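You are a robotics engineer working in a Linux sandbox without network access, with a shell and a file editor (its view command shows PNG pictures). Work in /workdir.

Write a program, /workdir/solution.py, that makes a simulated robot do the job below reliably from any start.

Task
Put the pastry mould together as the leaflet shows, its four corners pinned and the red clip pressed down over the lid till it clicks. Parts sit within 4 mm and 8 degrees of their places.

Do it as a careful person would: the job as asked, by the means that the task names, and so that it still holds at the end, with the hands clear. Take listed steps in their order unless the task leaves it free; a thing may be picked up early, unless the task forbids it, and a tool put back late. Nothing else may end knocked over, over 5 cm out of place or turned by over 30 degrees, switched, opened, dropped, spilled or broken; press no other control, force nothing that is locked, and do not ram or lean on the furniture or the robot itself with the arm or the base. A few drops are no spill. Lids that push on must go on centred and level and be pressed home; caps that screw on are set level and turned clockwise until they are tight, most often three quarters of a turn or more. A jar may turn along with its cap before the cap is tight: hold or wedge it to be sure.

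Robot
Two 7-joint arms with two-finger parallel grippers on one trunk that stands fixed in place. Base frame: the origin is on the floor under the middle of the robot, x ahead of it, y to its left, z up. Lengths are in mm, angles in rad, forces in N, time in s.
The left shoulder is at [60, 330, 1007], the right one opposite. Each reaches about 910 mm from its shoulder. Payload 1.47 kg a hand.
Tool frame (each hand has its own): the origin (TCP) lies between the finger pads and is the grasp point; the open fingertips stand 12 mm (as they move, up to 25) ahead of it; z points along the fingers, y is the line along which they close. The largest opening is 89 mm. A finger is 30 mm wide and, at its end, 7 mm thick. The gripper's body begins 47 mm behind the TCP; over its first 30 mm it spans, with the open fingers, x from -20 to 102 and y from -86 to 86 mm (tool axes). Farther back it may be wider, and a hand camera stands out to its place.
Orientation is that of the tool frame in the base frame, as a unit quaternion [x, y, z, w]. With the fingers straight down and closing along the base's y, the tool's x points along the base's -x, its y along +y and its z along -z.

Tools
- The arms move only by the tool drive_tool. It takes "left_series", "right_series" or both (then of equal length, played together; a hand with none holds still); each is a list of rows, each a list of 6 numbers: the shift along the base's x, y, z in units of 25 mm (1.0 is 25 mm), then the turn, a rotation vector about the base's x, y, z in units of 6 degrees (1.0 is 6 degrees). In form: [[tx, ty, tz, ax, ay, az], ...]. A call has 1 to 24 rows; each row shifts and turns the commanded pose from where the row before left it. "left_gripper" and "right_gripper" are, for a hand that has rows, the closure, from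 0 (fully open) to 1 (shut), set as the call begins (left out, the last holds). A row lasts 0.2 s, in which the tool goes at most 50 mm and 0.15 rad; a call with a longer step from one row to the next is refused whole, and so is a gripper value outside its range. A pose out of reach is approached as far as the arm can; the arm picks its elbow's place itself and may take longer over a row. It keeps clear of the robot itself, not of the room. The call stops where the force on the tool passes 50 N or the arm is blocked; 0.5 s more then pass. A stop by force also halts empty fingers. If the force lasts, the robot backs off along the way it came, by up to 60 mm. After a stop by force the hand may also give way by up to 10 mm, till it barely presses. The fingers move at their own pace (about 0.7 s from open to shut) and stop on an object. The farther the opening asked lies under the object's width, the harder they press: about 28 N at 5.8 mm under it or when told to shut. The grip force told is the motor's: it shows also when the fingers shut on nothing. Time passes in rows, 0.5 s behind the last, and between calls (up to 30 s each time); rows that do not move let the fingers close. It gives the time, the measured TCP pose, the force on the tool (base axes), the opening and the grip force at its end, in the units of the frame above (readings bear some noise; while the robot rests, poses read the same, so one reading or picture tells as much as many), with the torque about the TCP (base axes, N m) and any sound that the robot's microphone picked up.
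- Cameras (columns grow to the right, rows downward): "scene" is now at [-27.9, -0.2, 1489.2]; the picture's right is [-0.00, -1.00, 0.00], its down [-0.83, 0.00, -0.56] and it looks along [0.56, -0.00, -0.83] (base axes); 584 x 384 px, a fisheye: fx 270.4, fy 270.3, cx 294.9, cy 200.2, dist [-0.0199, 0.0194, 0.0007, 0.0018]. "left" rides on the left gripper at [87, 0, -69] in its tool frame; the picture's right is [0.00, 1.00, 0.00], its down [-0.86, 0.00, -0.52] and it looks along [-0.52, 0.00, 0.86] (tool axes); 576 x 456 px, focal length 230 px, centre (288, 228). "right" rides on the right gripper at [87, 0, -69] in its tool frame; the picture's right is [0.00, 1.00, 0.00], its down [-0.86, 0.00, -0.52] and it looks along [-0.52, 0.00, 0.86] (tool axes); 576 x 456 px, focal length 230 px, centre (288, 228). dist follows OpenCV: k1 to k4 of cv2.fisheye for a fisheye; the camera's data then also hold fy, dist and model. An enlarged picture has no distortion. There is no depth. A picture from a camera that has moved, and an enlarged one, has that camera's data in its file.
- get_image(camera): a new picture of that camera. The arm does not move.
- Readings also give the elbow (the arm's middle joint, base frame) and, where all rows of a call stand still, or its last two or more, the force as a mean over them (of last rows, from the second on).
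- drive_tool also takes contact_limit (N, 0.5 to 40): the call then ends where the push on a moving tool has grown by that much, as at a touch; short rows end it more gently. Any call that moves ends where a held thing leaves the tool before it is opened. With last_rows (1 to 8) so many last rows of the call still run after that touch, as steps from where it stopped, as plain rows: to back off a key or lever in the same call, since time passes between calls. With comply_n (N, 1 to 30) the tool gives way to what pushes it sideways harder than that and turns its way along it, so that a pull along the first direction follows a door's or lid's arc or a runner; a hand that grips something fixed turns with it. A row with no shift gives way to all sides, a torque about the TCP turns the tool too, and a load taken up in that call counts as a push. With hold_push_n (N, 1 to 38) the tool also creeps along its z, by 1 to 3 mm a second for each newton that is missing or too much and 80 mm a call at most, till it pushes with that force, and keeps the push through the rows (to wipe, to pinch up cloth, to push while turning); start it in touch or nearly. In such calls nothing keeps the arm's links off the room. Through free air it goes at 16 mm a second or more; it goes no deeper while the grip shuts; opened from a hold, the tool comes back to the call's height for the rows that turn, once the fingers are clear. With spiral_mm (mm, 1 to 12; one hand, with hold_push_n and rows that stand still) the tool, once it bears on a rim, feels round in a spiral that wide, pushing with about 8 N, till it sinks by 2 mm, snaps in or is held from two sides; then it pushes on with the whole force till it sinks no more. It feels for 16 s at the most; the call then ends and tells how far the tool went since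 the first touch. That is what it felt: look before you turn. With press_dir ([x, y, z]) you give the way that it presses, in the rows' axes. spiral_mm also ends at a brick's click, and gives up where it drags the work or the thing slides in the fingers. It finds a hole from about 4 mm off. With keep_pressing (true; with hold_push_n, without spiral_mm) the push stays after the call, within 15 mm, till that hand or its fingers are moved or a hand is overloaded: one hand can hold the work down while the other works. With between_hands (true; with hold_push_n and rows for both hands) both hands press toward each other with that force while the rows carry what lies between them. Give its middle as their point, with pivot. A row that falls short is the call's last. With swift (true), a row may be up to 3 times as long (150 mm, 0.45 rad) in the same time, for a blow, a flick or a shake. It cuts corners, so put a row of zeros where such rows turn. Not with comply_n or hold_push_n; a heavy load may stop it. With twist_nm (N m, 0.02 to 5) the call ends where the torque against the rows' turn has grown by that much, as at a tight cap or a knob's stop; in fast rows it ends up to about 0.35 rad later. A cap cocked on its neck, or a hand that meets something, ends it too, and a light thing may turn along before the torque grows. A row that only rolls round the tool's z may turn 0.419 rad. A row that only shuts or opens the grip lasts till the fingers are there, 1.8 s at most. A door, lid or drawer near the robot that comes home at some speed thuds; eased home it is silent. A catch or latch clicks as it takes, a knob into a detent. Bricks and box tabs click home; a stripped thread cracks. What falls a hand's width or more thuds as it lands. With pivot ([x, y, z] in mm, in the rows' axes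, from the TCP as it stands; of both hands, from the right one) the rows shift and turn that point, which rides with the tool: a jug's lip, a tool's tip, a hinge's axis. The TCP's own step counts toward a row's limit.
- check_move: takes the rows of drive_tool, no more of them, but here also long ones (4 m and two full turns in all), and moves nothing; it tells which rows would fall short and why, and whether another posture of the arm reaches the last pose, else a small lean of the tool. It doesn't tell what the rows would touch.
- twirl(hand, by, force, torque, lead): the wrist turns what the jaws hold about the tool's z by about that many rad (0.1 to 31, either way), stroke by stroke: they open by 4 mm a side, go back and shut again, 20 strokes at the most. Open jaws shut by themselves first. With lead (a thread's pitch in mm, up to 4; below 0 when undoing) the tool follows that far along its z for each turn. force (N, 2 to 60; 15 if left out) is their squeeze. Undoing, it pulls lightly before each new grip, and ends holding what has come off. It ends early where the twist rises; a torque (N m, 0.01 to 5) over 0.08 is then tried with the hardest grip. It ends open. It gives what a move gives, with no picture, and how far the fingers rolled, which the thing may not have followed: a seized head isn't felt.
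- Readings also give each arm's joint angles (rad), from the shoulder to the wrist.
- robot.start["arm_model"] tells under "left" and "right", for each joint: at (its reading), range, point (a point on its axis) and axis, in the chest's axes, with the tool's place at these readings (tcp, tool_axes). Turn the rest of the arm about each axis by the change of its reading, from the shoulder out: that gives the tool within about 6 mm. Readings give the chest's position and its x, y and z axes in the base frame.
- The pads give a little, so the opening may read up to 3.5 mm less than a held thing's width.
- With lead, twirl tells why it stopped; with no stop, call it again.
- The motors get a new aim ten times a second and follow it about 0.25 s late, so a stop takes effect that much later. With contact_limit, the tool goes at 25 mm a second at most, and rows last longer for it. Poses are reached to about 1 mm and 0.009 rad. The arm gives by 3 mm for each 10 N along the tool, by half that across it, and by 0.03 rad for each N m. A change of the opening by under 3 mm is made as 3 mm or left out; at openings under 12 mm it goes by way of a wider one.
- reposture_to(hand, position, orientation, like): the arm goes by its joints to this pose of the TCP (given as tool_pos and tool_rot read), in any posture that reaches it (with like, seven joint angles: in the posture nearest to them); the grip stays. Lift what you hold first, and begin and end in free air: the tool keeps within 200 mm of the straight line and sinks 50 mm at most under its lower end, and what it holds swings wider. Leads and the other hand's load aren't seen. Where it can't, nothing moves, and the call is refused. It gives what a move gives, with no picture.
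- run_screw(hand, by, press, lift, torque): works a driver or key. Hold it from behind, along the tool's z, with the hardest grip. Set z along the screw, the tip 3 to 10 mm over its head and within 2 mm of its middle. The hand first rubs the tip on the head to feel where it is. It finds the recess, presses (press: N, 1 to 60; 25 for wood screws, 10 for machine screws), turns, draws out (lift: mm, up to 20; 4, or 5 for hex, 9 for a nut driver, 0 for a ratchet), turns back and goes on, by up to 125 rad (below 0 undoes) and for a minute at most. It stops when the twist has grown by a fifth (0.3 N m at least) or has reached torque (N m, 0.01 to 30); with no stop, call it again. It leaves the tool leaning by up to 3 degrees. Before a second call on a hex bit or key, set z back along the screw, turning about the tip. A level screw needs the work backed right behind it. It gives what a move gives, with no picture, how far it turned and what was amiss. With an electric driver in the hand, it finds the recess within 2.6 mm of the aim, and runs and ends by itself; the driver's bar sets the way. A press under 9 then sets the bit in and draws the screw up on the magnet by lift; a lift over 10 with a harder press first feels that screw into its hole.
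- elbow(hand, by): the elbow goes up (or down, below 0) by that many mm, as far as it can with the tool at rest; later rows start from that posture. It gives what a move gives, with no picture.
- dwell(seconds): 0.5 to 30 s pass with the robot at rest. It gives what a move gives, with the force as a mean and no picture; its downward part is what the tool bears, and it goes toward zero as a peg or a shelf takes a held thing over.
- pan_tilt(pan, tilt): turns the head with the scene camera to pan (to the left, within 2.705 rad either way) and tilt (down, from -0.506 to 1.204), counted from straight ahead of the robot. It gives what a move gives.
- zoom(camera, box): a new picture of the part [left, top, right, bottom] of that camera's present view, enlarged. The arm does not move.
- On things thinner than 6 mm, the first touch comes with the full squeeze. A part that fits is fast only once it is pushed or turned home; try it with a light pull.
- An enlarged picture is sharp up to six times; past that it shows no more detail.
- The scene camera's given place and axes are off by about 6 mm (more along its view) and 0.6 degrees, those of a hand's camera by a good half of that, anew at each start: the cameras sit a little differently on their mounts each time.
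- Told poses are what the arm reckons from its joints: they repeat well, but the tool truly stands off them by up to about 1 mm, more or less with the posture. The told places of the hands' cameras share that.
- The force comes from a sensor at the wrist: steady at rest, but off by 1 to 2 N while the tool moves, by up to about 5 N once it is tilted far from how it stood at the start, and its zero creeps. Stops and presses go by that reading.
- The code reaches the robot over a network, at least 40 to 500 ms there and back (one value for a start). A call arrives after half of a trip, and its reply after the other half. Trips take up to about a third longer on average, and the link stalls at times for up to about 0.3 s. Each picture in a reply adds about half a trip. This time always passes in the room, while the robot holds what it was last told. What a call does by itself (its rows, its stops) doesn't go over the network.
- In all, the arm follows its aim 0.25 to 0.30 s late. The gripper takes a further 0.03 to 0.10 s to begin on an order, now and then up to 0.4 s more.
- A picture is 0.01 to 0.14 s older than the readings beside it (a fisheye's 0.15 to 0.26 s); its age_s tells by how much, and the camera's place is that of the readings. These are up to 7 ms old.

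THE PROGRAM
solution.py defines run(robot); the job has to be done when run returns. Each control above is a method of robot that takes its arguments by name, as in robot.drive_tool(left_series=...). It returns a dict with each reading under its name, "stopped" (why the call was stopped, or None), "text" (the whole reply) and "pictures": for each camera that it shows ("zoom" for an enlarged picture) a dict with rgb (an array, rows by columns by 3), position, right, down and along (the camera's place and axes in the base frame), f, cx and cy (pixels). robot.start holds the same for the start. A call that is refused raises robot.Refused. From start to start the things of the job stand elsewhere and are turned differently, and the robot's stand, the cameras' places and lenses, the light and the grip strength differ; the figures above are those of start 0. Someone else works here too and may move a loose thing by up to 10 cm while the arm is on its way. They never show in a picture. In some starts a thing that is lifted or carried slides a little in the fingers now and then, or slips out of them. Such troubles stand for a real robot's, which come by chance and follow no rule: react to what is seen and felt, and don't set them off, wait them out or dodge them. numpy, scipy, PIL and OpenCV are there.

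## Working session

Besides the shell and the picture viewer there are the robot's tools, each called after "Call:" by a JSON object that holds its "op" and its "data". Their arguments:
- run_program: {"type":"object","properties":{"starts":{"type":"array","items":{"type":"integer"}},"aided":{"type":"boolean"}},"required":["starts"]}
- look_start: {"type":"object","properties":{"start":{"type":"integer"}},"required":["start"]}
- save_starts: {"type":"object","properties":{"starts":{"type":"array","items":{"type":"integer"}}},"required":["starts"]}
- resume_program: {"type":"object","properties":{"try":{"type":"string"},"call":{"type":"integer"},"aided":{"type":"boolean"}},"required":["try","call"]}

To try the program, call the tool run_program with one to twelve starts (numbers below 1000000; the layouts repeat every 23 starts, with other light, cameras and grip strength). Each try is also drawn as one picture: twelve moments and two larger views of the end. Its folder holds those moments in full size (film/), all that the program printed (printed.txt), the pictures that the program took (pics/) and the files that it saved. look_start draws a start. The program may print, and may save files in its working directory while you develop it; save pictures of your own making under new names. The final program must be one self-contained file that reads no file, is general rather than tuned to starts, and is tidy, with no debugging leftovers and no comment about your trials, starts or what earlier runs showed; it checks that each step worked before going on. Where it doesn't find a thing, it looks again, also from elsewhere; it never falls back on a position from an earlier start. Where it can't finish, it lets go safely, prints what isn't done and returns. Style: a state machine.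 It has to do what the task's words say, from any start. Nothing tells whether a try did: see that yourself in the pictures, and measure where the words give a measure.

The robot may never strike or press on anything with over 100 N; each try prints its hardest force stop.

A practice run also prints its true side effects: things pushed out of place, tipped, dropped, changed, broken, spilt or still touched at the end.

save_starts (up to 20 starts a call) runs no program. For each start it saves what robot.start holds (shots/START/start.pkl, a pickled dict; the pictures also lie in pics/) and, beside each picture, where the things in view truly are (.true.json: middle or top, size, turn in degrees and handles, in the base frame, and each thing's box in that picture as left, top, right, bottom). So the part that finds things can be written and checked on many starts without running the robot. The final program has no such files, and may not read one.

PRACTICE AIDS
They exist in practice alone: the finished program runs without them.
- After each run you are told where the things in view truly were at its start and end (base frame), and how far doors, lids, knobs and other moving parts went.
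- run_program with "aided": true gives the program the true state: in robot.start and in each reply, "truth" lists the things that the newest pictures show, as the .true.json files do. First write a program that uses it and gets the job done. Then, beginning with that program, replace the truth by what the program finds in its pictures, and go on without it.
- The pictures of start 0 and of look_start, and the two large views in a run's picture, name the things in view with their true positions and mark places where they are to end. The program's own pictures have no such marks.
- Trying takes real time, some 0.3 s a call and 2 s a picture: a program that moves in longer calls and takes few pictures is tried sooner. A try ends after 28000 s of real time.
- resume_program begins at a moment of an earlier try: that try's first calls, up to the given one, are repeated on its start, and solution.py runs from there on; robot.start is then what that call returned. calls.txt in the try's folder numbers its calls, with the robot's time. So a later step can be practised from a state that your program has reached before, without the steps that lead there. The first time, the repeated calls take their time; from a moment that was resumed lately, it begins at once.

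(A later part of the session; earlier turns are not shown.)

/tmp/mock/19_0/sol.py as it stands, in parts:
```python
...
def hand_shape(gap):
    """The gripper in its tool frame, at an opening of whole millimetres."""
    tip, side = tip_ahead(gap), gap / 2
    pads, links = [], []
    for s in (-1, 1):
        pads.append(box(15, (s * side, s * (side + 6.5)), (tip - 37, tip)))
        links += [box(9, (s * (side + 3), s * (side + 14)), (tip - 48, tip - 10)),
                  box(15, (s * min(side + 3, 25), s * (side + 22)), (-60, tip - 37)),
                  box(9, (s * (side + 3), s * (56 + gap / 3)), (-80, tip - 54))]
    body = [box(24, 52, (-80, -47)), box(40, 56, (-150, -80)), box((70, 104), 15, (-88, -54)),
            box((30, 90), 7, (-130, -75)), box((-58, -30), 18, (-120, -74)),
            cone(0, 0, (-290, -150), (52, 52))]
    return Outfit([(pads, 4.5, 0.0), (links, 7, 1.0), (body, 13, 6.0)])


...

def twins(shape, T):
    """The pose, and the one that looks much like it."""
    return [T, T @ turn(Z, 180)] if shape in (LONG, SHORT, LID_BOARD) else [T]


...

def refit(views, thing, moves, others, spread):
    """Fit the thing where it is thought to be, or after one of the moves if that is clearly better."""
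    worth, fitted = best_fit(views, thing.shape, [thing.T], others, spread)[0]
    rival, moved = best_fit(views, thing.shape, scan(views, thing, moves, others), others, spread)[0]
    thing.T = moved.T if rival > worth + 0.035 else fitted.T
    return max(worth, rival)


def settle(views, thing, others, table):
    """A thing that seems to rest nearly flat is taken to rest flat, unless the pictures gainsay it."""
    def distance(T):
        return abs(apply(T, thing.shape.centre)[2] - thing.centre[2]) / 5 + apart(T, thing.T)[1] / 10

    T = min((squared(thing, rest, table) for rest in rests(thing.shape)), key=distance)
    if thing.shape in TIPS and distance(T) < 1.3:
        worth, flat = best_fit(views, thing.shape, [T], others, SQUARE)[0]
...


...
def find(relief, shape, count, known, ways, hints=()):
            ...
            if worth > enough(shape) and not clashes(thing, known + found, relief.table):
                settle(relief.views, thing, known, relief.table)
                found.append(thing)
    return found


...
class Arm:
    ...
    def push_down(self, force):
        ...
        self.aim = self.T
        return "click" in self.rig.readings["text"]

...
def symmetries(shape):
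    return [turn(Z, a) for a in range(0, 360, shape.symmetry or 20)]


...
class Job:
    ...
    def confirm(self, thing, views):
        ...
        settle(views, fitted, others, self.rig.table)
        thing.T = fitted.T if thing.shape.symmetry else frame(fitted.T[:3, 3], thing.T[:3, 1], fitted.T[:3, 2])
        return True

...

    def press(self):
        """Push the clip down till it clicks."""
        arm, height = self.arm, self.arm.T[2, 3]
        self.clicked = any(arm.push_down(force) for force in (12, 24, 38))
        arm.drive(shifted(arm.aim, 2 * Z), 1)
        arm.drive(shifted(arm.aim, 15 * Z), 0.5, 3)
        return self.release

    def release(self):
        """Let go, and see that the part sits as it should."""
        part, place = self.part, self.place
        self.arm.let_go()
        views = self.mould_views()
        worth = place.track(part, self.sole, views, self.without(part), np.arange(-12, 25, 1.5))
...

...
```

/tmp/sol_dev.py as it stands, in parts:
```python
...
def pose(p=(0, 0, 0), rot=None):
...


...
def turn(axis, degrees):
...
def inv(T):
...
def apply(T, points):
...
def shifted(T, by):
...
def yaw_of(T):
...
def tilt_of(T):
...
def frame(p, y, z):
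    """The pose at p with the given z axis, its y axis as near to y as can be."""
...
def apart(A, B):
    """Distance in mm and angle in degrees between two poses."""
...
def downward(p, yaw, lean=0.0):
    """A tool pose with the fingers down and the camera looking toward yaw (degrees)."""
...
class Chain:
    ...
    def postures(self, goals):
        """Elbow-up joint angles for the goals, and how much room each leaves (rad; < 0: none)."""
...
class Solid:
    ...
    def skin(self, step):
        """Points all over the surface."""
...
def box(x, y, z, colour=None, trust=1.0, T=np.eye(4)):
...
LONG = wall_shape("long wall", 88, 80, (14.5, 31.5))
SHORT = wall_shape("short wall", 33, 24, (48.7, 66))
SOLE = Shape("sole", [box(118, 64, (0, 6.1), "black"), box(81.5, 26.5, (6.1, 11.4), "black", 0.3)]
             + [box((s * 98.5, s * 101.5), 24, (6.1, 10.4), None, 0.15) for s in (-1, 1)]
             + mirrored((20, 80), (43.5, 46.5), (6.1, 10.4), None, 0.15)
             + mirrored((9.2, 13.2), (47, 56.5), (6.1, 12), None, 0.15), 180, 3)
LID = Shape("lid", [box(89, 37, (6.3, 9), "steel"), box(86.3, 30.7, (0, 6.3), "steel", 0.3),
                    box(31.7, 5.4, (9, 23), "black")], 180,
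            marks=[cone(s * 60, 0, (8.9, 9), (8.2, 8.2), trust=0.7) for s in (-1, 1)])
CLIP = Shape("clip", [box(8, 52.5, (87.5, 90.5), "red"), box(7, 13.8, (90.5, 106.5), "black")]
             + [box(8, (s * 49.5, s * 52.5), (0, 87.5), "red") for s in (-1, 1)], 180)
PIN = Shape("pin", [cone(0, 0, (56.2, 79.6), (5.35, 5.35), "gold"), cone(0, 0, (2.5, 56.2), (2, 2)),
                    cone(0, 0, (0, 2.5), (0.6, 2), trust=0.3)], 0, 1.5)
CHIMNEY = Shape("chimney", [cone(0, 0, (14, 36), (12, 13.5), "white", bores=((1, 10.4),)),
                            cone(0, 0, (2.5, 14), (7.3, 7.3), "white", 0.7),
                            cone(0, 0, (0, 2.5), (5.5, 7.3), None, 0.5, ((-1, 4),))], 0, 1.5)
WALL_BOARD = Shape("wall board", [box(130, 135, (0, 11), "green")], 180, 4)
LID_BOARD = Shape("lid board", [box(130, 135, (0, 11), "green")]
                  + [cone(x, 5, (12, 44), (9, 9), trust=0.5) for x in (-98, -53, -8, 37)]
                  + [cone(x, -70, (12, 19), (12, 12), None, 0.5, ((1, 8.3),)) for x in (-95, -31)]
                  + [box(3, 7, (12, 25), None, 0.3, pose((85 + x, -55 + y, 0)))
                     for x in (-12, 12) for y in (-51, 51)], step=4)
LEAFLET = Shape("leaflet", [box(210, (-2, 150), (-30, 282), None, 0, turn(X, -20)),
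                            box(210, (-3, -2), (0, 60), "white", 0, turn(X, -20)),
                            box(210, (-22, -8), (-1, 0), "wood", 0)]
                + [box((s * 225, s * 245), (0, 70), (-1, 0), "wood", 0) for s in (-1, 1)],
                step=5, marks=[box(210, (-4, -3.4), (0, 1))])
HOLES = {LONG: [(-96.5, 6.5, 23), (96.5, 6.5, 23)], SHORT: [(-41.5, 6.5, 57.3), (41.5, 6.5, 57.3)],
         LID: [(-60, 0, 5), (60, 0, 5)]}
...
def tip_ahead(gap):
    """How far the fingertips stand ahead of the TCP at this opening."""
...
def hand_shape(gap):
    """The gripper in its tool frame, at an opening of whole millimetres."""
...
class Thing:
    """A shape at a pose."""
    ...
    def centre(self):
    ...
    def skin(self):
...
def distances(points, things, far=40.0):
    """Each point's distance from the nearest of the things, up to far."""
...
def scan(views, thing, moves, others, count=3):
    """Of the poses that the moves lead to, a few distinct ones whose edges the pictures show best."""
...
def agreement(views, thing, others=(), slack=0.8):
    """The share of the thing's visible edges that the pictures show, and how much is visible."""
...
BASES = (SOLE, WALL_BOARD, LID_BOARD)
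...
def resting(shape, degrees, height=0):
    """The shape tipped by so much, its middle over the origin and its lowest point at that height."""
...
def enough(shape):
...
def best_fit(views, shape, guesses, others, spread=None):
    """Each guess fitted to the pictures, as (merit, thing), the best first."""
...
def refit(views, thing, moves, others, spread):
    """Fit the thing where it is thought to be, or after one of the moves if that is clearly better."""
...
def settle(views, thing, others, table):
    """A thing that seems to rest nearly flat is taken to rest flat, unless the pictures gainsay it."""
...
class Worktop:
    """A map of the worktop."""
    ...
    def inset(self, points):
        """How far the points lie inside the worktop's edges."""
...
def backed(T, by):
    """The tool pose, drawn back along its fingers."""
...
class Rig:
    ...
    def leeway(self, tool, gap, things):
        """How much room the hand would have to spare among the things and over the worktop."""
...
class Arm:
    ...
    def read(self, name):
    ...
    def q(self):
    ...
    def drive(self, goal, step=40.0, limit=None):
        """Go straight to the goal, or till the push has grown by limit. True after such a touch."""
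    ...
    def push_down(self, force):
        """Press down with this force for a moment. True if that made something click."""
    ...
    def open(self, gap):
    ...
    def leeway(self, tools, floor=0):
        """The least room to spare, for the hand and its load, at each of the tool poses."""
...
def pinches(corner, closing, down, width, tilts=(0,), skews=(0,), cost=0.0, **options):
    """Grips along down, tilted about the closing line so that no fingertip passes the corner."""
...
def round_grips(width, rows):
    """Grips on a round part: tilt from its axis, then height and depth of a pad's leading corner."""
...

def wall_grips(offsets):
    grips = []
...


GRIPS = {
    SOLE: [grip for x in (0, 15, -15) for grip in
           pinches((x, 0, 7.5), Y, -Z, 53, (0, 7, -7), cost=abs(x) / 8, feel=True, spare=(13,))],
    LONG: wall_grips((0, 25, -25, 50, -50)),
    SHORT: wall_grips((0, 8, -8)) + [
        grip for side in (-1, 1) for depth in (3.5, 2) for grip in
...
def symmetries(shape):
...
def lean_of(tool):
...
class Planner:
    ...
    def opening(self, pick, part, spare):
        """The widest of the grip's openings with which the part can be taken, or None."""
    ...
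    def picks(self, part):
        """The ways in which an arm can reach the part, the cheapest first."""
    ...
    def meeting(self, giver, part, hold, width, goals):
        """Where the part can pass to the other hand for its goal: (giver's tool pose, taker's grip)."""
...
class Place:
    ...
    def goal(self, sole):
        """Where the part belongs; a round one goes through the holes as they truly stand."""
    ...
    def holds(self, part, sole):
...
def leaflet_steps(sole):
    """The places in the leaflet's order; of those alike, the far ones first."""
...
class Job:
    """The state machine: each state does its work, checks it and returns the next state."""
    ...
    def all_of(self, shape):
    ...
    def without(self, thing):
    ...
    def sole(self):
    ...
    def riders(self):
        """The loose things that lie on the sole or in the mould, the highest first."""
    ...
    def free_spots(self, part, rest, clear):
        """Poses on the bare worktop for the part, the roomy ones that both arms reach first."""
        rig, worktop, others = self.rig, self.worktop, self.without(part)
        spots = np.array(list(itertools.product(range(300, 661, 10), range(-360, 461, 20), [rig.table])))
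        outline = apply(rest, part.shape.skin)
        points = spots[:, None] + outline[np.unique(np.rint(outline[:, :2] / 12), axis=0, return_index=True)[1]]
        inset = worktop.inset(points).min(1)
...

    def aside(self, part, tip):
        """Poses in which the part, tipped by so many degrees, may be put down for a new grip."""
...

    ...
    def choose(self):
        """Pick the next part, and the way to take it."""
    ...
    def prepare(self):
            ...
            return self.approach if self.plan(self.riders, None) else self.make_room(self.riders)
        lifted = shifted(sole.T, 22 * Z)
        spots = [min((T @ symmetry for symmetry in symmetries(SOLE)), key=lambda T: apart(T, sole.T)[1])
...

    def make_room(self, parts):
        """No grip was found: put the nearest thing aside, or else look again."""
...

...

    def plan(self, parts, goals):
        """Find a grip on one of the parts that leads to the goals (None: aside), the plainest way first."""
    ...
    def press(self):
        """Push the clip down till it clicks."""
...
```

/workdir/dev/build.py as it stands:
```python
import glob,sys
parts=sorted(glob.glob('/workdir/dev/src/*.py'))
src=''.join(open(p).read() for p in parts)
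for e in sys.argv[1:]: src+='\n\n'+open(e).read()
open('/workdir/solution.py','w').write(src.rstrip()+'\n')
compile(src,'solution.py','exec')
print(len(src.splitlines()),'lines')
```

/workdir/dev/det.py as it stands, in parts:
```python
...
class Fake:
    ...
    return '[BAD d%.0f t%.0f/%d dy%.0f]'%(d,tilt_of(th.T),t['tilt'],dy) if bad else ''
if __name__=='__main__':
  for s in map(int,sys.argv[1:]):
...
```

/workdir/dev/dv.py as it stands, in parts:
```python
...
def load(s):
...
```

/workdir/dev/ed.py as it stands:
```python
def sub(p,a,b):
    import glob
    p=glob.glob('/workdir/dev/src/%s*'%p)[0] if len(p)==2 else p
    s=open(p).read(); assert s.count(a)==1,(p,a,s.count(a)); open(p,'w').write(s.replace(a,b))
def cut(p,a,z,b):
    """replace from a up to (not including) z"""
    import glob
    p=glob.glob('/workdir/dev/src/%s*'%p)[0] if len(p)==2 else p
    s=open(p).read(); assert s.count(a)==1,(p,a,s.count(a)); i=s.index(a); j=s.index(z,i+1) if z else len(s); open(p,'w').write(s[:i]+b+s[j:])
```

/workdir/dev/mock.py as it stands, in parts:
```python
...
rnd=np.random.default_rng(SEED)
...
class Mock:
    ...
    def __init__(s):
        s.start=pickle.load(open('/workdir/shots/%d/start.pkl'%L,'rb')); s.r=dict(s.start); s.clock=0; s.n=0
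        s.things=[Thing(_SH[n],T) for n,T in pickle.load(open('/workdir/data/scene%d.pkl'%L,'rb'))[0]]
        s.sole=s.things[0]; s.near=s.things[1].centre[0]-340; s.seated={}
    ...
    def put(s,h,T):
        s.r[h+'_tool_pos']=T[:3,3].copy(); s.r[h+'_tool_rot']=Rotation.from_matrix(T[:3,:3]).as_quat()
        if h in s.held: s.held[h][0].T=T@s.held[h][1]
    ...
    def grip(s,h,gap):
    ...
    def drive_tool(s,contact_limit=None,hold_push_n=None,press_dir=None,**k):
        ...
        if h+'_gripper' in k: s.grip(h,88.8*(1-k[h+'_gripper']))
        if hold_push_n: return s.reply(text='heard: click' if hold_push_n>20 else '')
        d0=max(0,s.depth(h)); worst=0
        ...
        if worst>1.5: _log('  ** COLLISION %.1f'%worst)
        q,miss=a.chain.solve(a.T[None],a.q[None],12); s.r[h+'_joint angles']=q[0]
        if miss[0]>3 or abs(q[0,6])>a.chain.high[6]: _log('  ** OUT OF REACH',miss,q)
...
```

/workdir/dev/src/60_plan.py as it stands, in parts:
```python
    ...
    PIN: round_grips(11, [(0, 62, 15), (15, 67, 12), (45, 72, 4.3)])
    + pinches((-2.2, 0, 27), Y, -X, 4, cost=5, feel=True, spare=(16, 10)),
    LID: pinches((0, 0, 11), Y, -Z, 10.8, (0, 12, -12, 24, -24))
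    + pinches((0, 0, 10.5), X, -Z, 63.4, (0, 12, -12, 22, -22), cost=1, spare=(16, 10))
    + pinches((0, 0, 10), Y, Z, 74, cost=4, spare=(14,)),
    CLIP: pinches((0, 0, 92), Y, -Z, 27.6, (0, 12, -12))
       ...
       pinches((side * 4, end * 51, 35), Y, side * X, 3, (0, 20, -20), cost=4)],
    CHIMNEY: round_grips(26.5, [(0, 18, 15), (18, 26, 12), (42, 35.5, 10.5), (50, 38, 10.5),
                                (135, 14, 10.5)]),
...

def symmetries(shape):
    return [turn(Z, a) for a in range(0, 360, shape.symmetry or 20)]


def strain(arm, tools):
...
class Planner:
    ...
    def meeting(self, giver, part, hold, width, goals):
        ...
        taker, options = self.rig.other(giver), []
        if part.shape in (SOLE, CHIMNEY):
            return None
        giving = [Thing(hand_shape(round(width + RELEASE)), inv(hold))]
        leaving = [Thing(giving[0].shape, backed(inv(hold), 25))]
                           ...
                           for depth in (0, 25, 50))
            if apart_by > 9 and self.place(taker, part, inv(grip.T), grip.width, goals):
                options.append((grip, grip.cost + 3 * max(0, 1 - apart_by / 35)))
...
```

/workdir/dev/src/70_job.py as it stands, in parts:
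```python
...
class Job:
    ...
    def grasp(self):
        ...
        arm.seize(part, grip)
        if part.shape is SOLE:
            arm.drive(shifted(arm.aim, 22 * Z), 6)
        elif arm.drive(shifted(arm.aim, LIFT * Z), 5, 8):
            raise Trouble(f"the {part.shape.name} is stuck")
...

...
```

```bash
cd /workdir && python3 - <<'E'
exec(open('/workdir/dev/ed.py').read())
sub('20','box((30, 90), 7, (-130, -75))','box((30, 90), 7, (-130, -88))')
cut('40','def refit(','def settle','''def refit(views, thing, moves, others, spread):
    """Fit the thing where it is thought to be, or after one of the moves if that is clearly better."""
    worth, fitted = best_fit(views, thing.shape, [thing.T], others, spread)[0]
    rival, moved = best_fit(views, thing.shape, scan(views, thing, moves, others), others, spread)[0]
    doubt = 0.04 + 4 / (agreement(views, moved, others)[1] + 1)
    if rival > max(worth + doubt, enough(thing.shape)):
        worth, fitted = rival, moved
    thing.T = fitted.T
    return worth


''')
sub('50','''        return "click" in self.rig.readings["text"]''','''        return any(sound in self.rig.readings["text"] for sound in ("click", "snap"))''')
sub('60','range(0, 360, shape.symmetry or 20)','range(0, 360, shape.symmetry or 15)')
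sub('40','''def twins(shape, T):''','''def levelled(T, before):
    """A round thing's pose, rolled so that its y axis is level if it lies, else as it was before."""
    return frame(T[:3, 3], np.cross(Z, T[:3, 2]) if 10 < tilt_of(T) < 170 else before[:3, 1], T[:3, 2])


def twins(shape, T):''')
sub('40','''                settle(relief.views, thing, known, relief.table)
                found''','''                settle(relief.views, thing, known, relief.table)
                thing.T = thing.T if shape.symmetry else levelled(thing.T, np.eye(4))
                found''')
sub('70','''frame(fitted.T[:3, 3], thing.T[:3, 1], fitted.T[:3, 2])''','''levelled(fitted.T, thing.T)''')
cut('70','    def press(self):','    def release','''    def press(self):
        """Push the clip down till it clicks; if nothing is heard, a light pull tells whether it holds."""
        arm = self.arm
        self.clicked = any(arm.push_down(force) for force in (10, 18, 28, 38))
        arm.drive(shifted(arm.aim, -0.5 * Z + arm.read("ft_force")[2] * 0.1 * Z), 1)
        if not self.clicked:
            arm.drive(shifted(arm.aim, 2 * Z), 1)
            self.clicked = arm.drive(shifted(arm.aim, 12 * Z), 0.5, 4)
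            if not self.clicked:
                return self.insert
        return self.release

''')
sub('dev/mock.py',"'heard: click'","'heard: snap'")
E
cat > dev/cover.py <<'E'
# planner coverage: cover.py shape tip n [layout]
exec(open('/workdir/dev/det.py').read().split("if __name__")[0])
NAMES={s.name:s for s in (SOLE,LONG,SHORT,PIN,LID,CHIMNEY,CLIP,WALL_BOARD,LID_BOARD,LEAFLET)}
def scene(L,moved=True):
    job=Job(Fake(L)); things,low,inside=pickle.load(open('/workdir/data/scene%d.pkl'%L,'rb'))
    job.rig.things=[Thing(NAMES[n],T) for n,T in things]; job.worktop=Worktop.__new__(Worktop); job.worktop.low,job.worktop.inside=low,inside
    for t in job.rig.things:
        if not t.shape.symmetry: t.T=levelled(t.T,np.eye(4))
    for a in job.rig.arms:
        job.rig.readings.update({a.side+'_tool_pos':a.home[:3,3],a.side+'_tool_rot':Rotation.from_matrix(a.home[:3,:3]).as_quat(),a.side+'_joint angles':a.chain.postures([a.home])[0][0]}); a.aim=a.T
    if moved:
        job.sole.T=job.free_spots(job.sole,turn(Z,90),30)[0]; job.places=leaflet_steps(job.sole)
    return job
def upto(job,shape,k):
    """seat everything before the k-th place of this shape"""
    place=[p for p in job.places if p.shape is shape][k]
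    for p in job.places[:job.places.index(place)]:
        p.part=[t for t in job.loose if t.shape is p.shape][0]; p.part.T=p.goal(job.sole)
    return place,[t for t in job.loose if t.shape is shape][0]
def scatter(job,th,tip,rnd):
    s=job.sole.centre
    while True:
        T=pose((rnd.uniform(s[0]-90,720),rnd.uniform(*((s[1]-150,520) if th.shape in(LONG,SHORT) else (-380,s[1]+180))),740))@turn(Z,rnd.uniform(0,360))@resting(th.shape,tip)
        boards=[b for b in job.rig.things if b.shape in BASES[1:]]
        for up in(0,12):
            P=apply(shifted(T,up*Z),th.shape.skin)
            if job.worktop.inset(P).min()>0 and distances(P+.5*Z,job.without(th)).min()>.4 and distances(P+Z,[t for t in job.without(th) if t not in boards]).min()>1 and(not up or (distances(P*(1,1,0)+745*Z,boards)<0).mean()>.8):
                th.T=shifted(T,up*Z)
                if not th.shape.symmetry: th.T=levelled(th.T,np.eye(4))
                return
def tell(job,ok):
    if not ok: return 'FAIL'
    p=job.pick; d=job.planner.place(p.arm,job.part,inv(p.grip.T),p.grip.width,job.goals)
    return ('aside' if job.is_aside else 'goal')+('' if d else '+pass')+' w%d%s'%(p.grip.width,'f'*p.grip.feel)
if __name__=='__main__':
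    from collections import Counter
    N=int(sys.argv[1])
    for a in sys.argv[2:]:
        name,tip=a.split(':'); shape=globals()[name]; rnd=np.random.default_rng(1); c=Counter(); t0=time.time(); bad=[]
        for k in range(N):
            job=scene((6,9,13,8)[k%4]); n=len([p for p in job.places if p.shape is shape]); place,th=upto(job,shape,rnd.integers(n)); scatter(job,th,float(tip),rnd)
            r=tell(job,job.plan([th],[place.goal(job.sole)])); c[r]+=1
            if r=='FAIL':
                o=min(job.without(th),key=lambda t:distances(th.skin+2*Z,[t],99).min()+20*(t.shape in BASES[1:] and th.skin[:,2].min()>748))
                bad.append('%d(%d,%d %s %.0f)'%(k,*th.centre[:2],o.shape.name,distances(th.skin+2*Z,[o],99).min()))
        print(a,dict(c),'%.1fs'%((time.time()-t0)/N),*bad,flush=True)
E
export OMP_NUM_THREADS=1; (timeout 550 python3 dev/cover.py 20 PIN:87 CHIMNEY:86 CHIMNEY:180 CHIMNEY:40 LID:157 LID:0 > /tmp/c1.txt 2>&1 &); timeout 550 python3 dev/cover.py 20 CLIP:90 CLIP:0 LONG:92 LONG:-90 SHORT:93 SHORT:-86 > /tmp/c2.txt 2>&1; sleep 20; cat /tmp/c1.txt /tmp/c2.txt
```

```text
PIN:87 {'goal w11': 9, 'FAIL': 2, 'goal+pass w4f': 9} 0.7s 1(454,-50 lid board 7) 7(471,-73 sole 19)
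CHIMNEY:86 {'goal w26': 12, 'aside w26': 5, 'FAIL': 3} 0.9s 9(647,-74 lid board 2) 13(646,-210 lid board 2) 16(300,24 sole 4)
CHIMNEY:180 {'FAIL': 20} 2.1s 0(698,-293 lid board 2) 1(410,-126 sole 34) 2(517,-365 lid board 79) 3(463,-274 lid board 47) 4(703,54 leaflet 49) 5(394,-283 lid board 66) 6(545,96 lid board 96) 7(517,-141 lid board 12) 8(656,-24 lid board 78) 9(647,-74 lid board 2) 10(356,-337 sole 99) 11(660,75 wall board 59) 12(293,7 sole 9) 13(646,-210 lid board 2) 14(632,121 sole 99) 15(497,85 sole 40) 16(300,24 sole 1) 17(642,151 sole 99) 18(438,-215 lid board 23) 19(366,-173 sole 2)
CHIMNEY:40 {'goal w26': 20} 0.6s
LID:157 {'FAIL': 20} 0.6s 0(377,-222 sole 55) 1(356,-331 lid board 93) 2(657,75 lid board 37) 3(407,-376 lid board 33) 4(599,121 wall board 21) 5(703,-289 lid board 4) 6(319,-274 sole 31) 7(425,-217 lid board 3) 8(707,84 leaflet 2) 9(497,91 lid board 7) 10(704,-171 lid board 2) 11(558,-19 sole 28) 12(550,103 sole 33) 13(699,97 leaflet 5) 14(650,108 leaflet 50) 15(413,-329 lid board 69) 16(569,-16 sole 31) 17(443,-368 lid board 21) 18(633,29 lid board 4) 19(578,-19 lid board 56)
LID:0 {'goal w10': 20} 0.2s
CLIP:90 {'goal+pass w3': 20} 0.8s
CLIP:0 {'goal w27': 20} 0.2s
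LONG:92 {'goal+pass w3f': 20} 0.8s
LONG:-90 {'goal+pass w3f': 19, 'FAIL': 1} 0.8s 11(718,-17 chimney 25)
SHORT:93 {'goal+pass w66': 16, 'goal+pass w3f': 4} 1.6s
SHORT:-86 {'goal+pass w66': 16, 'goal+pass w3f': 4} 1.4s
```

```bash
cd /workdir && cat > /tmp/v.py <<'E'
exec(open('/workdir/dev/cover.py').read().rsplit("if __name__",1)[0])
rnd=np.random.default_rng(3)
job=scene(6); place,th=upto(job,CHIMNEY,0); th.T=pose((420,-250,740))@resting(CHIMNEY,180)
P=job.planner.picks(th); print(len(P))
for p in P[:3]:
    tool=p.tool(th); print(p.cost,lean_of(tool),job.planner.opening(p,th,1.2),job.rig.leeway(tool,p.grip.width,job.without(th)),[job.rig.leeway(tool,g,[th]) for g in p.grip.gaps])
goals=job.aside(th,87); print(len(goals)); print(job.planner.place(p.arm,th,inv(p.grip.T),p.grip.width,goals))
E
python3 /tmp/v.py
```

```text
61
12.75000000000191 45.0000000000573 None -12.076298664732008 [np.float64(-12.076298664732008), np.float64(-12.076298664732008), np.float64(-12.076298664732008)]
12.75000000000191 45.0000000000573 46.5 0.7909560160787805 [np.float64(1.9031293968037062), np.float64(1.2612940108042494), np.float64(1.0872369569738112)]
12.75000000000191 45.0000000000573 None -12.076298664732008 [np.float64(-12.076298664732008), np.float64(-12.076298664732008), np.float64(-12.076298664732008)]
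16
(np.float64(3.200000000003439), array([[  0.  ,  -1.  ,   0.  , 540.  ],
       [  0.05,   0.  ,   1.  , 102.02],
       [ -1.  ,  -0.  ,   0.05, 751.6 ],
       [  0.  ,   0.  ,   0.  ,   1.  ]]))
```

```bash
cd /workdir && python3 - <<'E'
exec(open('/workdir/dev/ed.py').read())
sub('60','''    + pinches((0, 0, 10), Y, Z, 74, cost=4, spare=(14,)),''','''    + pinches((0, 0, 5.3), Y, Z, 61.4, (0, 15, -15), cost=4, spare=(14, 9)),''')
cut('60','    CHIMNEY: round_grips','}\n\n\ndef symmetries','''    CHIMNEY: round_grips(26.5, [(0, 21, 15), (18, 28, 12), (42, 35.5, 10.5), (50, 38, 10.5)])
    + pinches((0, 0, 11), Y, Z, 14.6, (0, 20, -20), cost=3) + pinches((6, 0, -4.5), Y, X, 14.6, cost=3),
''')
sub('60','''        if part.shape in (SOLE, CHIMNEY):
            return None
''','''        if part.shape is SOLE:
            return None
''')
sub('60','apart_by > 9 and','apart_by > 7 and')
E
export OMP_NUM_THREADS=1; (timeout 550 python3 dev/cover.py 20 CHIMNEY:86 CHIMNEY:0 LID:157  > /tmp/c1.txt 2>&1 &); timeout 550 python3 dev/cover.py 20 CHIMNEY:180 PIN:87 > /tmp/c2.txt 2>&1; sleep 20; cat /tmp/c1.txt /tmp/c2.txt
```

```text
CHIMNEY:86 {'goal w26': 12, 'goal+pass w14': 5, 'FAIL': 3} 0.9s 13(646,-210 lid board 2) 16(300,24 sole 4) 18(438,-215 lid board 17)
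CHIMNEY:0 {'goal w26': 20} 0.5s
LID:157 {'goal+pass w61': 17, 'FAIL': 3} 0.6s 8(707,84 leaflet 2) 9(497,91 lid board 7) 13(699,97 leaflet 5)
CHIMNEY:180 {'goal+pass w14': 20} 1.2s
PIN:87 {'goal w11': 9, 'FAIL': 2, 'goal+pass w4f': 9} 0.7s 1(454,-50 lid board 7) 7(471,-73 sole 19)
```

```bash
cd /workdir && rm -rf /tmp/mock/*; (timeout 570 python3 dev/mock.py 0 1 0.02 0.005 &) ; timeout 570 python3 dev/mock.py 4 1 0.02 0.005; sleep 20; python3 dev/sum.py 'm*' 0 | cut -c1-160; python3 dev/build.py dev/hook.py
```

```text
##### 0_1
#29  plan sole [643 20 746 ] 91 tilt 0 left w 53 gap 66 feel True lean 0 0 0.1s
== insert #91 long wall   ** moved lid [ 750.4 -295.2  763.5] yaw 90.0 tilt 0.0
== insert #91 long wall   ** now lid [ 728.8 -335.3  763.5] yaw 99.7 tilt 0.0
#106  plan long wall [800 366 787] 103 tilt 0 left w 3 gap 25 skew 10 lean 10 1 0.2s
== grasp #110 long wall   ** moved lid [ 728.8 -335.3  763.5] yaw 99.7 tilt 0.0
== grasp #110 long wall   ** now lid [ 745.  -335.8  763.5] yaw 86.8 tilt 0.0
== choose #157 short wall !! TROUBLE no hand can take the short wall
== choose #168 short wall !! TROUBLE no hand can take the short wall
== choose #178 short wall !! TROUBLE no hand can take the short wall
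== choose #188 short wall !! TROUBLE no hand can take the short wall
== choose #198 short wall !! TROUBLE no hand can take the short wall
== choose #208 short wall !! TROUBLE no hand can take the short wall
== choose #218 short wall !! TROUBLE no hand can take the short wall
== choose #228 short wall !! TROUBLE no hand can take the short wall
  >> Not done: short wall, pin, pin, pin, pin, lid, clip, chimney, chimney MOCK seated 3/12 calls 239 82s
##### 4_1
#29  plan long wall [680 290 787] 71 tilt 3 left w 3 gap 25 lean 3 0 aside True 0.4s
#57  plan sole [592 145 746 ] 90 tilt 0 left w 53 gap 66 feel True lean 0 0 0.1s
== insert #267 pin   ** moved lid [ 703.6 -122.8  763.6] yaw 89.8 tilt 0.0
== insert #267 pin   ** now lid [678.9 -69.  763.6] yaw 111.0 tilt 0.0
== approach #284 pin !! TROUBLE the lid is not where it was
  lost lid [ 703.6 -122.9  763.7] yaw 89.9 tilt 0.0
== grasp #359 lid   ** moved chimney [ 673.3 -332.5  758. ] yaw 0.3 tilt 180.0
== grasp #359 lid   ** now chimney [ 579.8 -307.3  758. ] yaw 0.3 tilt 180.0
== approach #380 clip !! TROUBLE the chimney is not where it was
  lost chimney [ 673.4 -332.8  758. ] yaw 180.0 tilt 180.0
  >> The mould is put together. MOCK seated 12/12 calls 504 187s
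2250 lines
```

```bash
cd /workdir && cat > dev/dry.py <<'E'
# dry planning of whole layouts
exec(open('/workdir/dev/cover.py').read().rsplit("if __name__",1)[0])
for L in list(map(int,sys.argv[1:])) or STARTS:
    job=scene(L,False); out=[]
    for k in range(40):
        try:
            st=job.choose()
            if st==job.prepare: st=st()
        except Trouble as e: out.append('FAIL %s %s y%.0f t%.0f'%(job.part.shape.name,job.part.centre.round(),yaw_of(job.part.T),tilt_of(job.part.T))); break
        if st!=job.approach: break
        p,th=job.pick,job.part; r=tell(job,True)
        if r.split()[0]!='goal' or p.cost>1.5 or p.gap<p.grip.gaps[0]: out.append('%s:%s c%.0f g%d l%.0f s%d;'%(th.shape.name[:5],r,p.cost,p.gap,lean_of(p.tool(th)),p.grip.skew))
        o=job.planner.place(p.arm,th,inv(p.grip.T),p.grip.width,job.goals); th.T=o[1] if o else job.goals[0]
        if th.shape is SOLE: job.places=leaflet_steps(th)
        elif not job.is_aside: job.place.part=th
    print(L,job.sole.centre[:2].round(),*out,flush=True)
E
export OMP_NUM_THREADS=1; (python3 dev/dry.py 0 1 2 4 5 6 > /tmp/c1.txt 2>&1 &); python3 dev/dry.py 7 8 9 12 13 17 19 > /tmp/c2.txt 2>&1; sleep 5; cat /tmp/c1.txt /tmp/c2.txt
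```

```text
0 [380. -40.] long :goal w3 c2 g25 l10 s10; FAIL short wall [768. 139. 749.] y166 t86
1 [380.  40.] long :goal+pass w3f c8 g15 l16 s18;
2 [ 380. -120.] short:aside+pass w66 c4 g82 l9 s0; chimn:goal w26 c2 g46 l18 s0;
4 [360. 200.] long :aside w3 c0 g25 l3 s0; short:goal+pass w66 c3 g82 l3 s0; chimn:goal+pass w14 c3 g36 l0 s0;
5 [380.  40.] long :goal+pass w3f c4 g15 l2 s0; chimn:goal w26 c7 g46 l36 s0;
6 [380.  40.] long :goal+pass w3f c4 g15 l0 s0;
7 [ 400. -220.] long :aside w3 c0 g25 l0 s0; short:goal+pass w66 c3 g82 l4 s0; short:goal+pass w66 c7 g82 l27 s0; chimn:goal+pass w14 c3 g36 l0 s0;
8 [380. -40.] long :goal+pass w3f c6 g15 l8 s10; short:goal+pass w66 c4 g82 l4 s0;
9 [360.  40.] long :goal+pass w3f c4 g15 l6 s0;
12 [380.  40.] short:goal+pass w3f c4 g15 l3 s0;
13 [360. -40.] short:goal+pass w66 c5 g82 l0 s0; short:goal+pass w66 c5 g82 l19 s0;
17 [695. 148.] lid:aside w63 c4 g79 l22 s0; FAIL short wall [771. 249. 752.] y173 t82
19 [ 370. -200.] long :aside w3 c0 g25 l0 s0;
```

```bash
cd /workdir && python3 - <<'E'
exec(open('/workdir/dev/ed.py').read())
cut('60','def wall_grips','GRIPS = {','''def wall_grips(shape, offsets):
    """A standing wall is taken by its top edge, a lying one by the flange of its foot or by a knuckle."""
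    grips = []
    for x in offsets:
        grips += pinches((x, 0, 45), Y, -Z, 3, (0, 15, -15, 30, -30), (0, 10, -10, 20, -20), abs(x) / 30)
        for side in (-1, 1):
            grips += pinches((x, side * 2.2, 1.5), Z, -side * Y, 3, skews=(0, 10, -10, 18, -18, 26, -26),
                             cost=4 + abs(x) / 20, feel=True, spare=(12,))
    for (x, y, z), side in itertools.product(HOLES[shape], (-1, 1)):
        grips += pinches((x + np.sign(x) * 9, y - side * 3.7, z), Z, -side * Y, 17.2,
                         (0, np.sign(x) * side * 18), (0, 10, -10), 6 + abs(x) / 20, spare=(14, 9))
    return grips


''')
sub('60','wall_grips((0, 25','wall_grips(LONG, (0, 25')
sub('60','wall_grips((0, 8','wall_grips(SHORT, (0, 8')
sub('70','''        rig, worktop, others = self.rig, self.worktop, self.without(part)
''','''        rig, worktop, others = self.rig, self.worktop, self.without(part)
        if part.shape is not SOLE and not self.places:
            others += [Thing(SOLE, T) for T in self.sites()]
''')
sub('70','''    def aside(self, part, tip):''','''    def sites(self):
        """Where the sole is best laid: crosswise, and where both arms reach all of it."""
        return [min((T @ symmetry for symmetry in symmetries(SOLE)), key=lambda T: apart(T, self.sole.T)[1])
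                for T in self.free_spots(self.sole, turn(Z, 90), 30)[:1]]

    def aside(self, part, tip):''')
cut('70','''        lifted = shifted(sole.T, 22 * Z)''','''    def make_room''','''        return self.approach if self.plan([sole], self.sites()) else self.make_room([sole])

''')
E
cat > /tmp/v.py <<'E'
exec(open('/workdir/dev/dv.py').read())
for g in GRIPS[SHORT]:
    if g.width==17.2 and not g.skew:
        h=min(HOLES[SHORT],key=lambda h:np.linalg.norm(h-g.T[:3,3])); print(apply(inv(g.T),h)-(0,0,tip_ahead(17.2)), '%.1f'%distances(apply(g.T,hand_shape(18).skin),[Thing(SHORT,np.eye(4))]).min(),end=' | ')
E
python3 /tmp/v.py; export OMP_NUM_THREADS=1; (python3 dev/dry.py 0 4 7 > /tmp/c1.txt 2>&1 &); python3 dev/dry.py 17 19 > /tmp/c2.txt 2>&1; sleep 8; cat /tmp/c1.txt /tmp/c2.txt
```

```text
[ 9.   0.  -3.7] 0.3 | [-9.   0.  -3.7] 0.3 | [ 8.85  0.   -1.89] 0.0 | [-8.85  0.   -1.89] 0.0 | [-9.   0.  -3.7] 0.3 | [ 9.   0.  -3.7] 0.3 | [-8.85  0.   -1.89] 0.3 | [ 8.85  0.   -1.89] 0.3 | [-9.   0.  -3.7] 0.3 | [ 9.   0.  -3.7] 0.3 | [-8.85  0.   -1.89] 0.0 | [ 8.85  0.   -1.89] 0.0 | [ 9.   0.  -3.7] 0.3 | [-9.   0.  -3.7] 0.3 | [ 8.85  0.   -1.89] 0.3 | [-8.85  0.   -1.89] 0.3 | 0 [380. -40.] long :goal w3 c2 g25 l10 s10; short:goal+pass w17 c9 g31 l4 s0; FAIL chimney [ 631. -453.  752.] y-63 t86
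4 [370.  40.] long :aside w3 c0 g25 l3 s0; short:goal+pass w66 c3 g82 l3 s0; chimn:goal+pass w14 c3 g36 l0 s0;
17 [695. 148.] lid:aside w63 c4 g79 l22 s0; FAIL short wall [771. 249. 752.] y173 t82
19 [370. -40.] long :aside w3 c0 g25 l0 s0;
```

```bash
cd /workdir && cat >> dev/cover.py <<'E'
E
python3 - <<'E'
exec(open('/workdir/dev/ed.py').read())
sub('dev/cover.py',"if __name__=='__main__':",'''def why(job,th,goals):
    from collections import Counter
    pl=job.planner; c=Counter(); best={}
    for p in pl.picks(th):
        tool=p.tool(th); g=p.grip; key='%s w%d lean%d'%(p.arm.side[0],g.width,round(lean_of(tool),-1))
        if pl.opening(p,th,1.2) is None:
            T=backed(tool,3.5*g.feel); h=hand_shape(round(g.gaps[-1])); P=[apply(backed(T,d),h.skin) for d in(0,12,30,70)]+[apply(tool,hand_shape(round(g.width)).skin)]
            l=[(min((distances(q,[t])-h.margin).min() for q in P[:4])-1.2*(t.shape not in BASES and t is not th),t.shape.name if t is not th else 'self') for t in job.rig.things]+[(min((q[:,2]-740-h.margin).min() for q in P[:4]),'table')]
            d,n=min(l); r=n if d<0 else 'closed/skew'
            best[key,r]=max(best.get((key,r),-99),round(d,1))
        else: r='OK' if pl.place(p.arm,th,inv(g.T),g.width,goals) else 'OKpass' if pl.meeting(p.arm,th,inv(g.T),g.width,goals) else 'no onward'
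        c[key,r]+=1
    for k,v in c.items(): print('  ',*k,v,best.get(k,''))
if __name__=='__main__':''')
E
cat > /tmp/v.py <<'E'
exec(open('/workdir/dev/cover.py').read().rsplit("if __name__",1)[0])
job=scene(17,False); job.rig.things.remove(job.all_of(LID)[0]); th=job.riders[0]; why(job,th,job.aside(th,0))
job=scene(0); place,th=upto(job,CHIMNEY,1); print(th.centre,th.T[:3,2]); why(job,th,[place.goal(job.sole)])
th=[t for t in job.all_of(CHIMNEY) if tilt_of(t.T)>50][0]; print(th.centre,th.T[:3,2]); why(job,th,[place.goal(job.sole)])
E
python3 /tmp/v.py
```

```text
   l w17 lean10 sole 2 -0.6
   l w17 lean20 self 1 -0.4
   l w17 lean20 sole 2 -1.4
   l w17 lean10 self 1 -0.3
   l w17 lean20 table 2 -1.3
[ 728.29 -166.07  770.04] [-0. -0.  1.]
   r w26 lean0 OK 46 
   r w26 lean20 OK 25 
   r w26 lean40 OK 15 
   l w26 lean40 OK 12 
   r w26 lean40 lid board 3 -0.4
   r w26 lean50 OK 14 
   r w26 lean50 lid board 5 -7.2
   l w26 lean50 OK 11 
   l w26 lean50 lid board 1 -7.2Traceback (most recent call last):
  File "/tmp/v.py", line 4, in <module>
    th=[t for t in job.all_of(CHIMNEY) if tilt_of(t.T)>50][0]; print(th.centre,th.T[:3,2]); why(job,th,[place.goal(job.sole)])
       ~~~~~~~~~~~~~~~~~~~~~~~~~~~~~~~~~~~~~~~~~~~~~~~~~~~^^^
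IndexError: list index out of range
```

```bash
cd /workdir && cat > /tmp/v.py <<'E'
exec(open('/workdir/dev/cover.py').read().rsplit("if __name__",1)[0])
job=scene(0); place,th=upto(job,CHIMNEY,0)
th=[t for t in job.all_of(CHIMNEY) if tilt_of(t.T)>50][0]; print(th.centre,th.T[:3,2]); why(job,th,[place.goal(job.sole)])
job=scene(17,False); th=[t for t in job.riders if t.shape is SHORT][0]; print(th.T, job.sole.T)
a=job.rig.left
for d in range(680,760,10):
  print(d,[round(float(a.chain.postures([downward(a.chain.shoulder*(1,1,0)+(d,0,z),90,0)])[1][0]),2) for z in(765,810,835)],a.chain.postures([downward(a.chain.shoulder*(1,1,0)+(d,0,770),90,0)])[0][0][3].round(2),end='; ')
print(a.chain.low,a.chain.high)
E
python3 /tmp/v.py
```

```text
[ 631.04 -453.05  752.26] [ 0.46 -0.89  0.07]
   r w14 lean0 lid board 2 -4.2
   r w14 lean20 lid board 4 -4.4
   r w14 lean30 table 2 -4.3
   r w14 lean30 lid board 2 -5.6
   r w14 lean50 table 2 -7.0
   r w26 lean50 table 2 -6.8
   r w26 lean40 table 2 -2.2
[[ -0.99  -0.1   -0.12 775.28]
 [  0.13  -0.12  -0.98 283.57]
 [  0.09  -0.99   0.13 749.78]
 [  0.     0.     0.     1.  ]] [[  0.    -1.     0.   694.75]
 [  1.     0.    -0.   148.16]
 [  0.     0.     1.   739.98]
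 [  0.     0.     0.     1.  ]]
680 [0.7, 0.68, 0.66] 1.15; 690 [0.61, 0.59, 0.56] 1.06; 700 [0.51, 0.48, 0.45] 0.96; 710 [0.38, 0.35, 0.31] 0.83; 720 [0.19, 0.14, 0.02] 0.64; 730 [-1.0, -1.0, -1.0] 0.53; 740 [-1.0, -1.0, -1.0] 0.46; 750 [-1.0, -1.0, -1.0] 0.44; [-3.05 -2.02 -3.05 -0.05 -3.05 -1.66 -3.05] [3.05 2.06 3.05 3.16 3.05 3.11 3.05]
```

```bash
cd /workdir && python3 - <<'E'
exec(open('/workdir/dev/ed.py').read())
cut('60','    for (x, y, z), side in itertools.product(HOLES','    return grips\n\n\nGRIPS','''    for (x, y, z), side, depth in itertools.product(HOLES[shape], (-1, 1), (3.7, 1.5)):
        grips += pinches((x + np.sign(x) * 9.3, y - side * depth, z), Z, -side * Y, 17.2,
                         (0, np.sign(x) * side * 4.5 * depth), (0, 10, -10), 8 + abs(x) / 20 - depth / 2,
                         spare=(14, 9))
''')
sub('60','''pinches((6, 0, -4.5), Y, X, 14.6, cost=3),''','''pinches((6, 0, -4.5), Y, X, 14.6, cost=3)
    + pinches((8, 0, 21), Y, X, 26.5, (0, 20, -20), cost=3, spare=(20, 12, 7))
    + pinches((8, 0, 18), Z, X, 36, cost=5, spare=(16, 9)),''')
sub('60','''feel=True, spare=(16, 10)),
    LID''','''feel=True, spare=(16, 10))
    + pinches((-3.8, 0, 68), Y, -X, 10.7, cost=3, spare=(16, 10, 6)),
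    LID''')
E
export OMP_NUM_THREADS=1; (python3 dev/dry.py 0 7 17 > /tmp/c1.txt 2>&1 &); python3 dev/cover.py 30 CHIMNEY:86 PIN:87 > /tmp/c2.txt 2>&1; sleep 3; cat /tmp/c1.txt /tmp/c2.txt
```

```text
0 [380. -40.] long :goal w3 c2 g25 l10 s10; short:goal+pass w17 c9 g31 l4 s0; chimn:aside w26 c3 g46 l4 s0; chimn:goal w26 c5 g46 l45 s0;
7 [380.  40.] long :aside w3 c0 g25 l0 s0; short:goal+pass w66 c3 g82 l4 s0; short:goal+pass w66 c7 g82 l27 s0; chimn:goal+pass w14 c3 g36 l0 s0;
17 [380. -40.] lid:aside w63 c4 g79 l22 s0; short:aside+pass w17 c10 g31 l9 s0; long :goal w3 c3 g25 l18 s-10; pin:goal w11 c2 g31 l15 s0;
CHIMNEY:86 {'goal w26': 20, 'goal+pass w14': 7, 'aside w26': 1, 'FAIL': 1, 'goal+pass w36': 1} 1.3s 16(300,24 sole 4)
PIN:87 {'goal w11': 13, 'FAIL': 4, 'goal+pass w4f': 13} 0.9s 1(454,-50 lid board 7) 7(471,-73 sole 19) 21(504,-194 clip 10) 23(453,-118 sole 4)
```

```bash
cd /workdir && python3 dev/build.py dev/hook.py && mkdir -p backup/src_017 && cp dev/src/* backup/src_017/
```

```text
2262 lines
```

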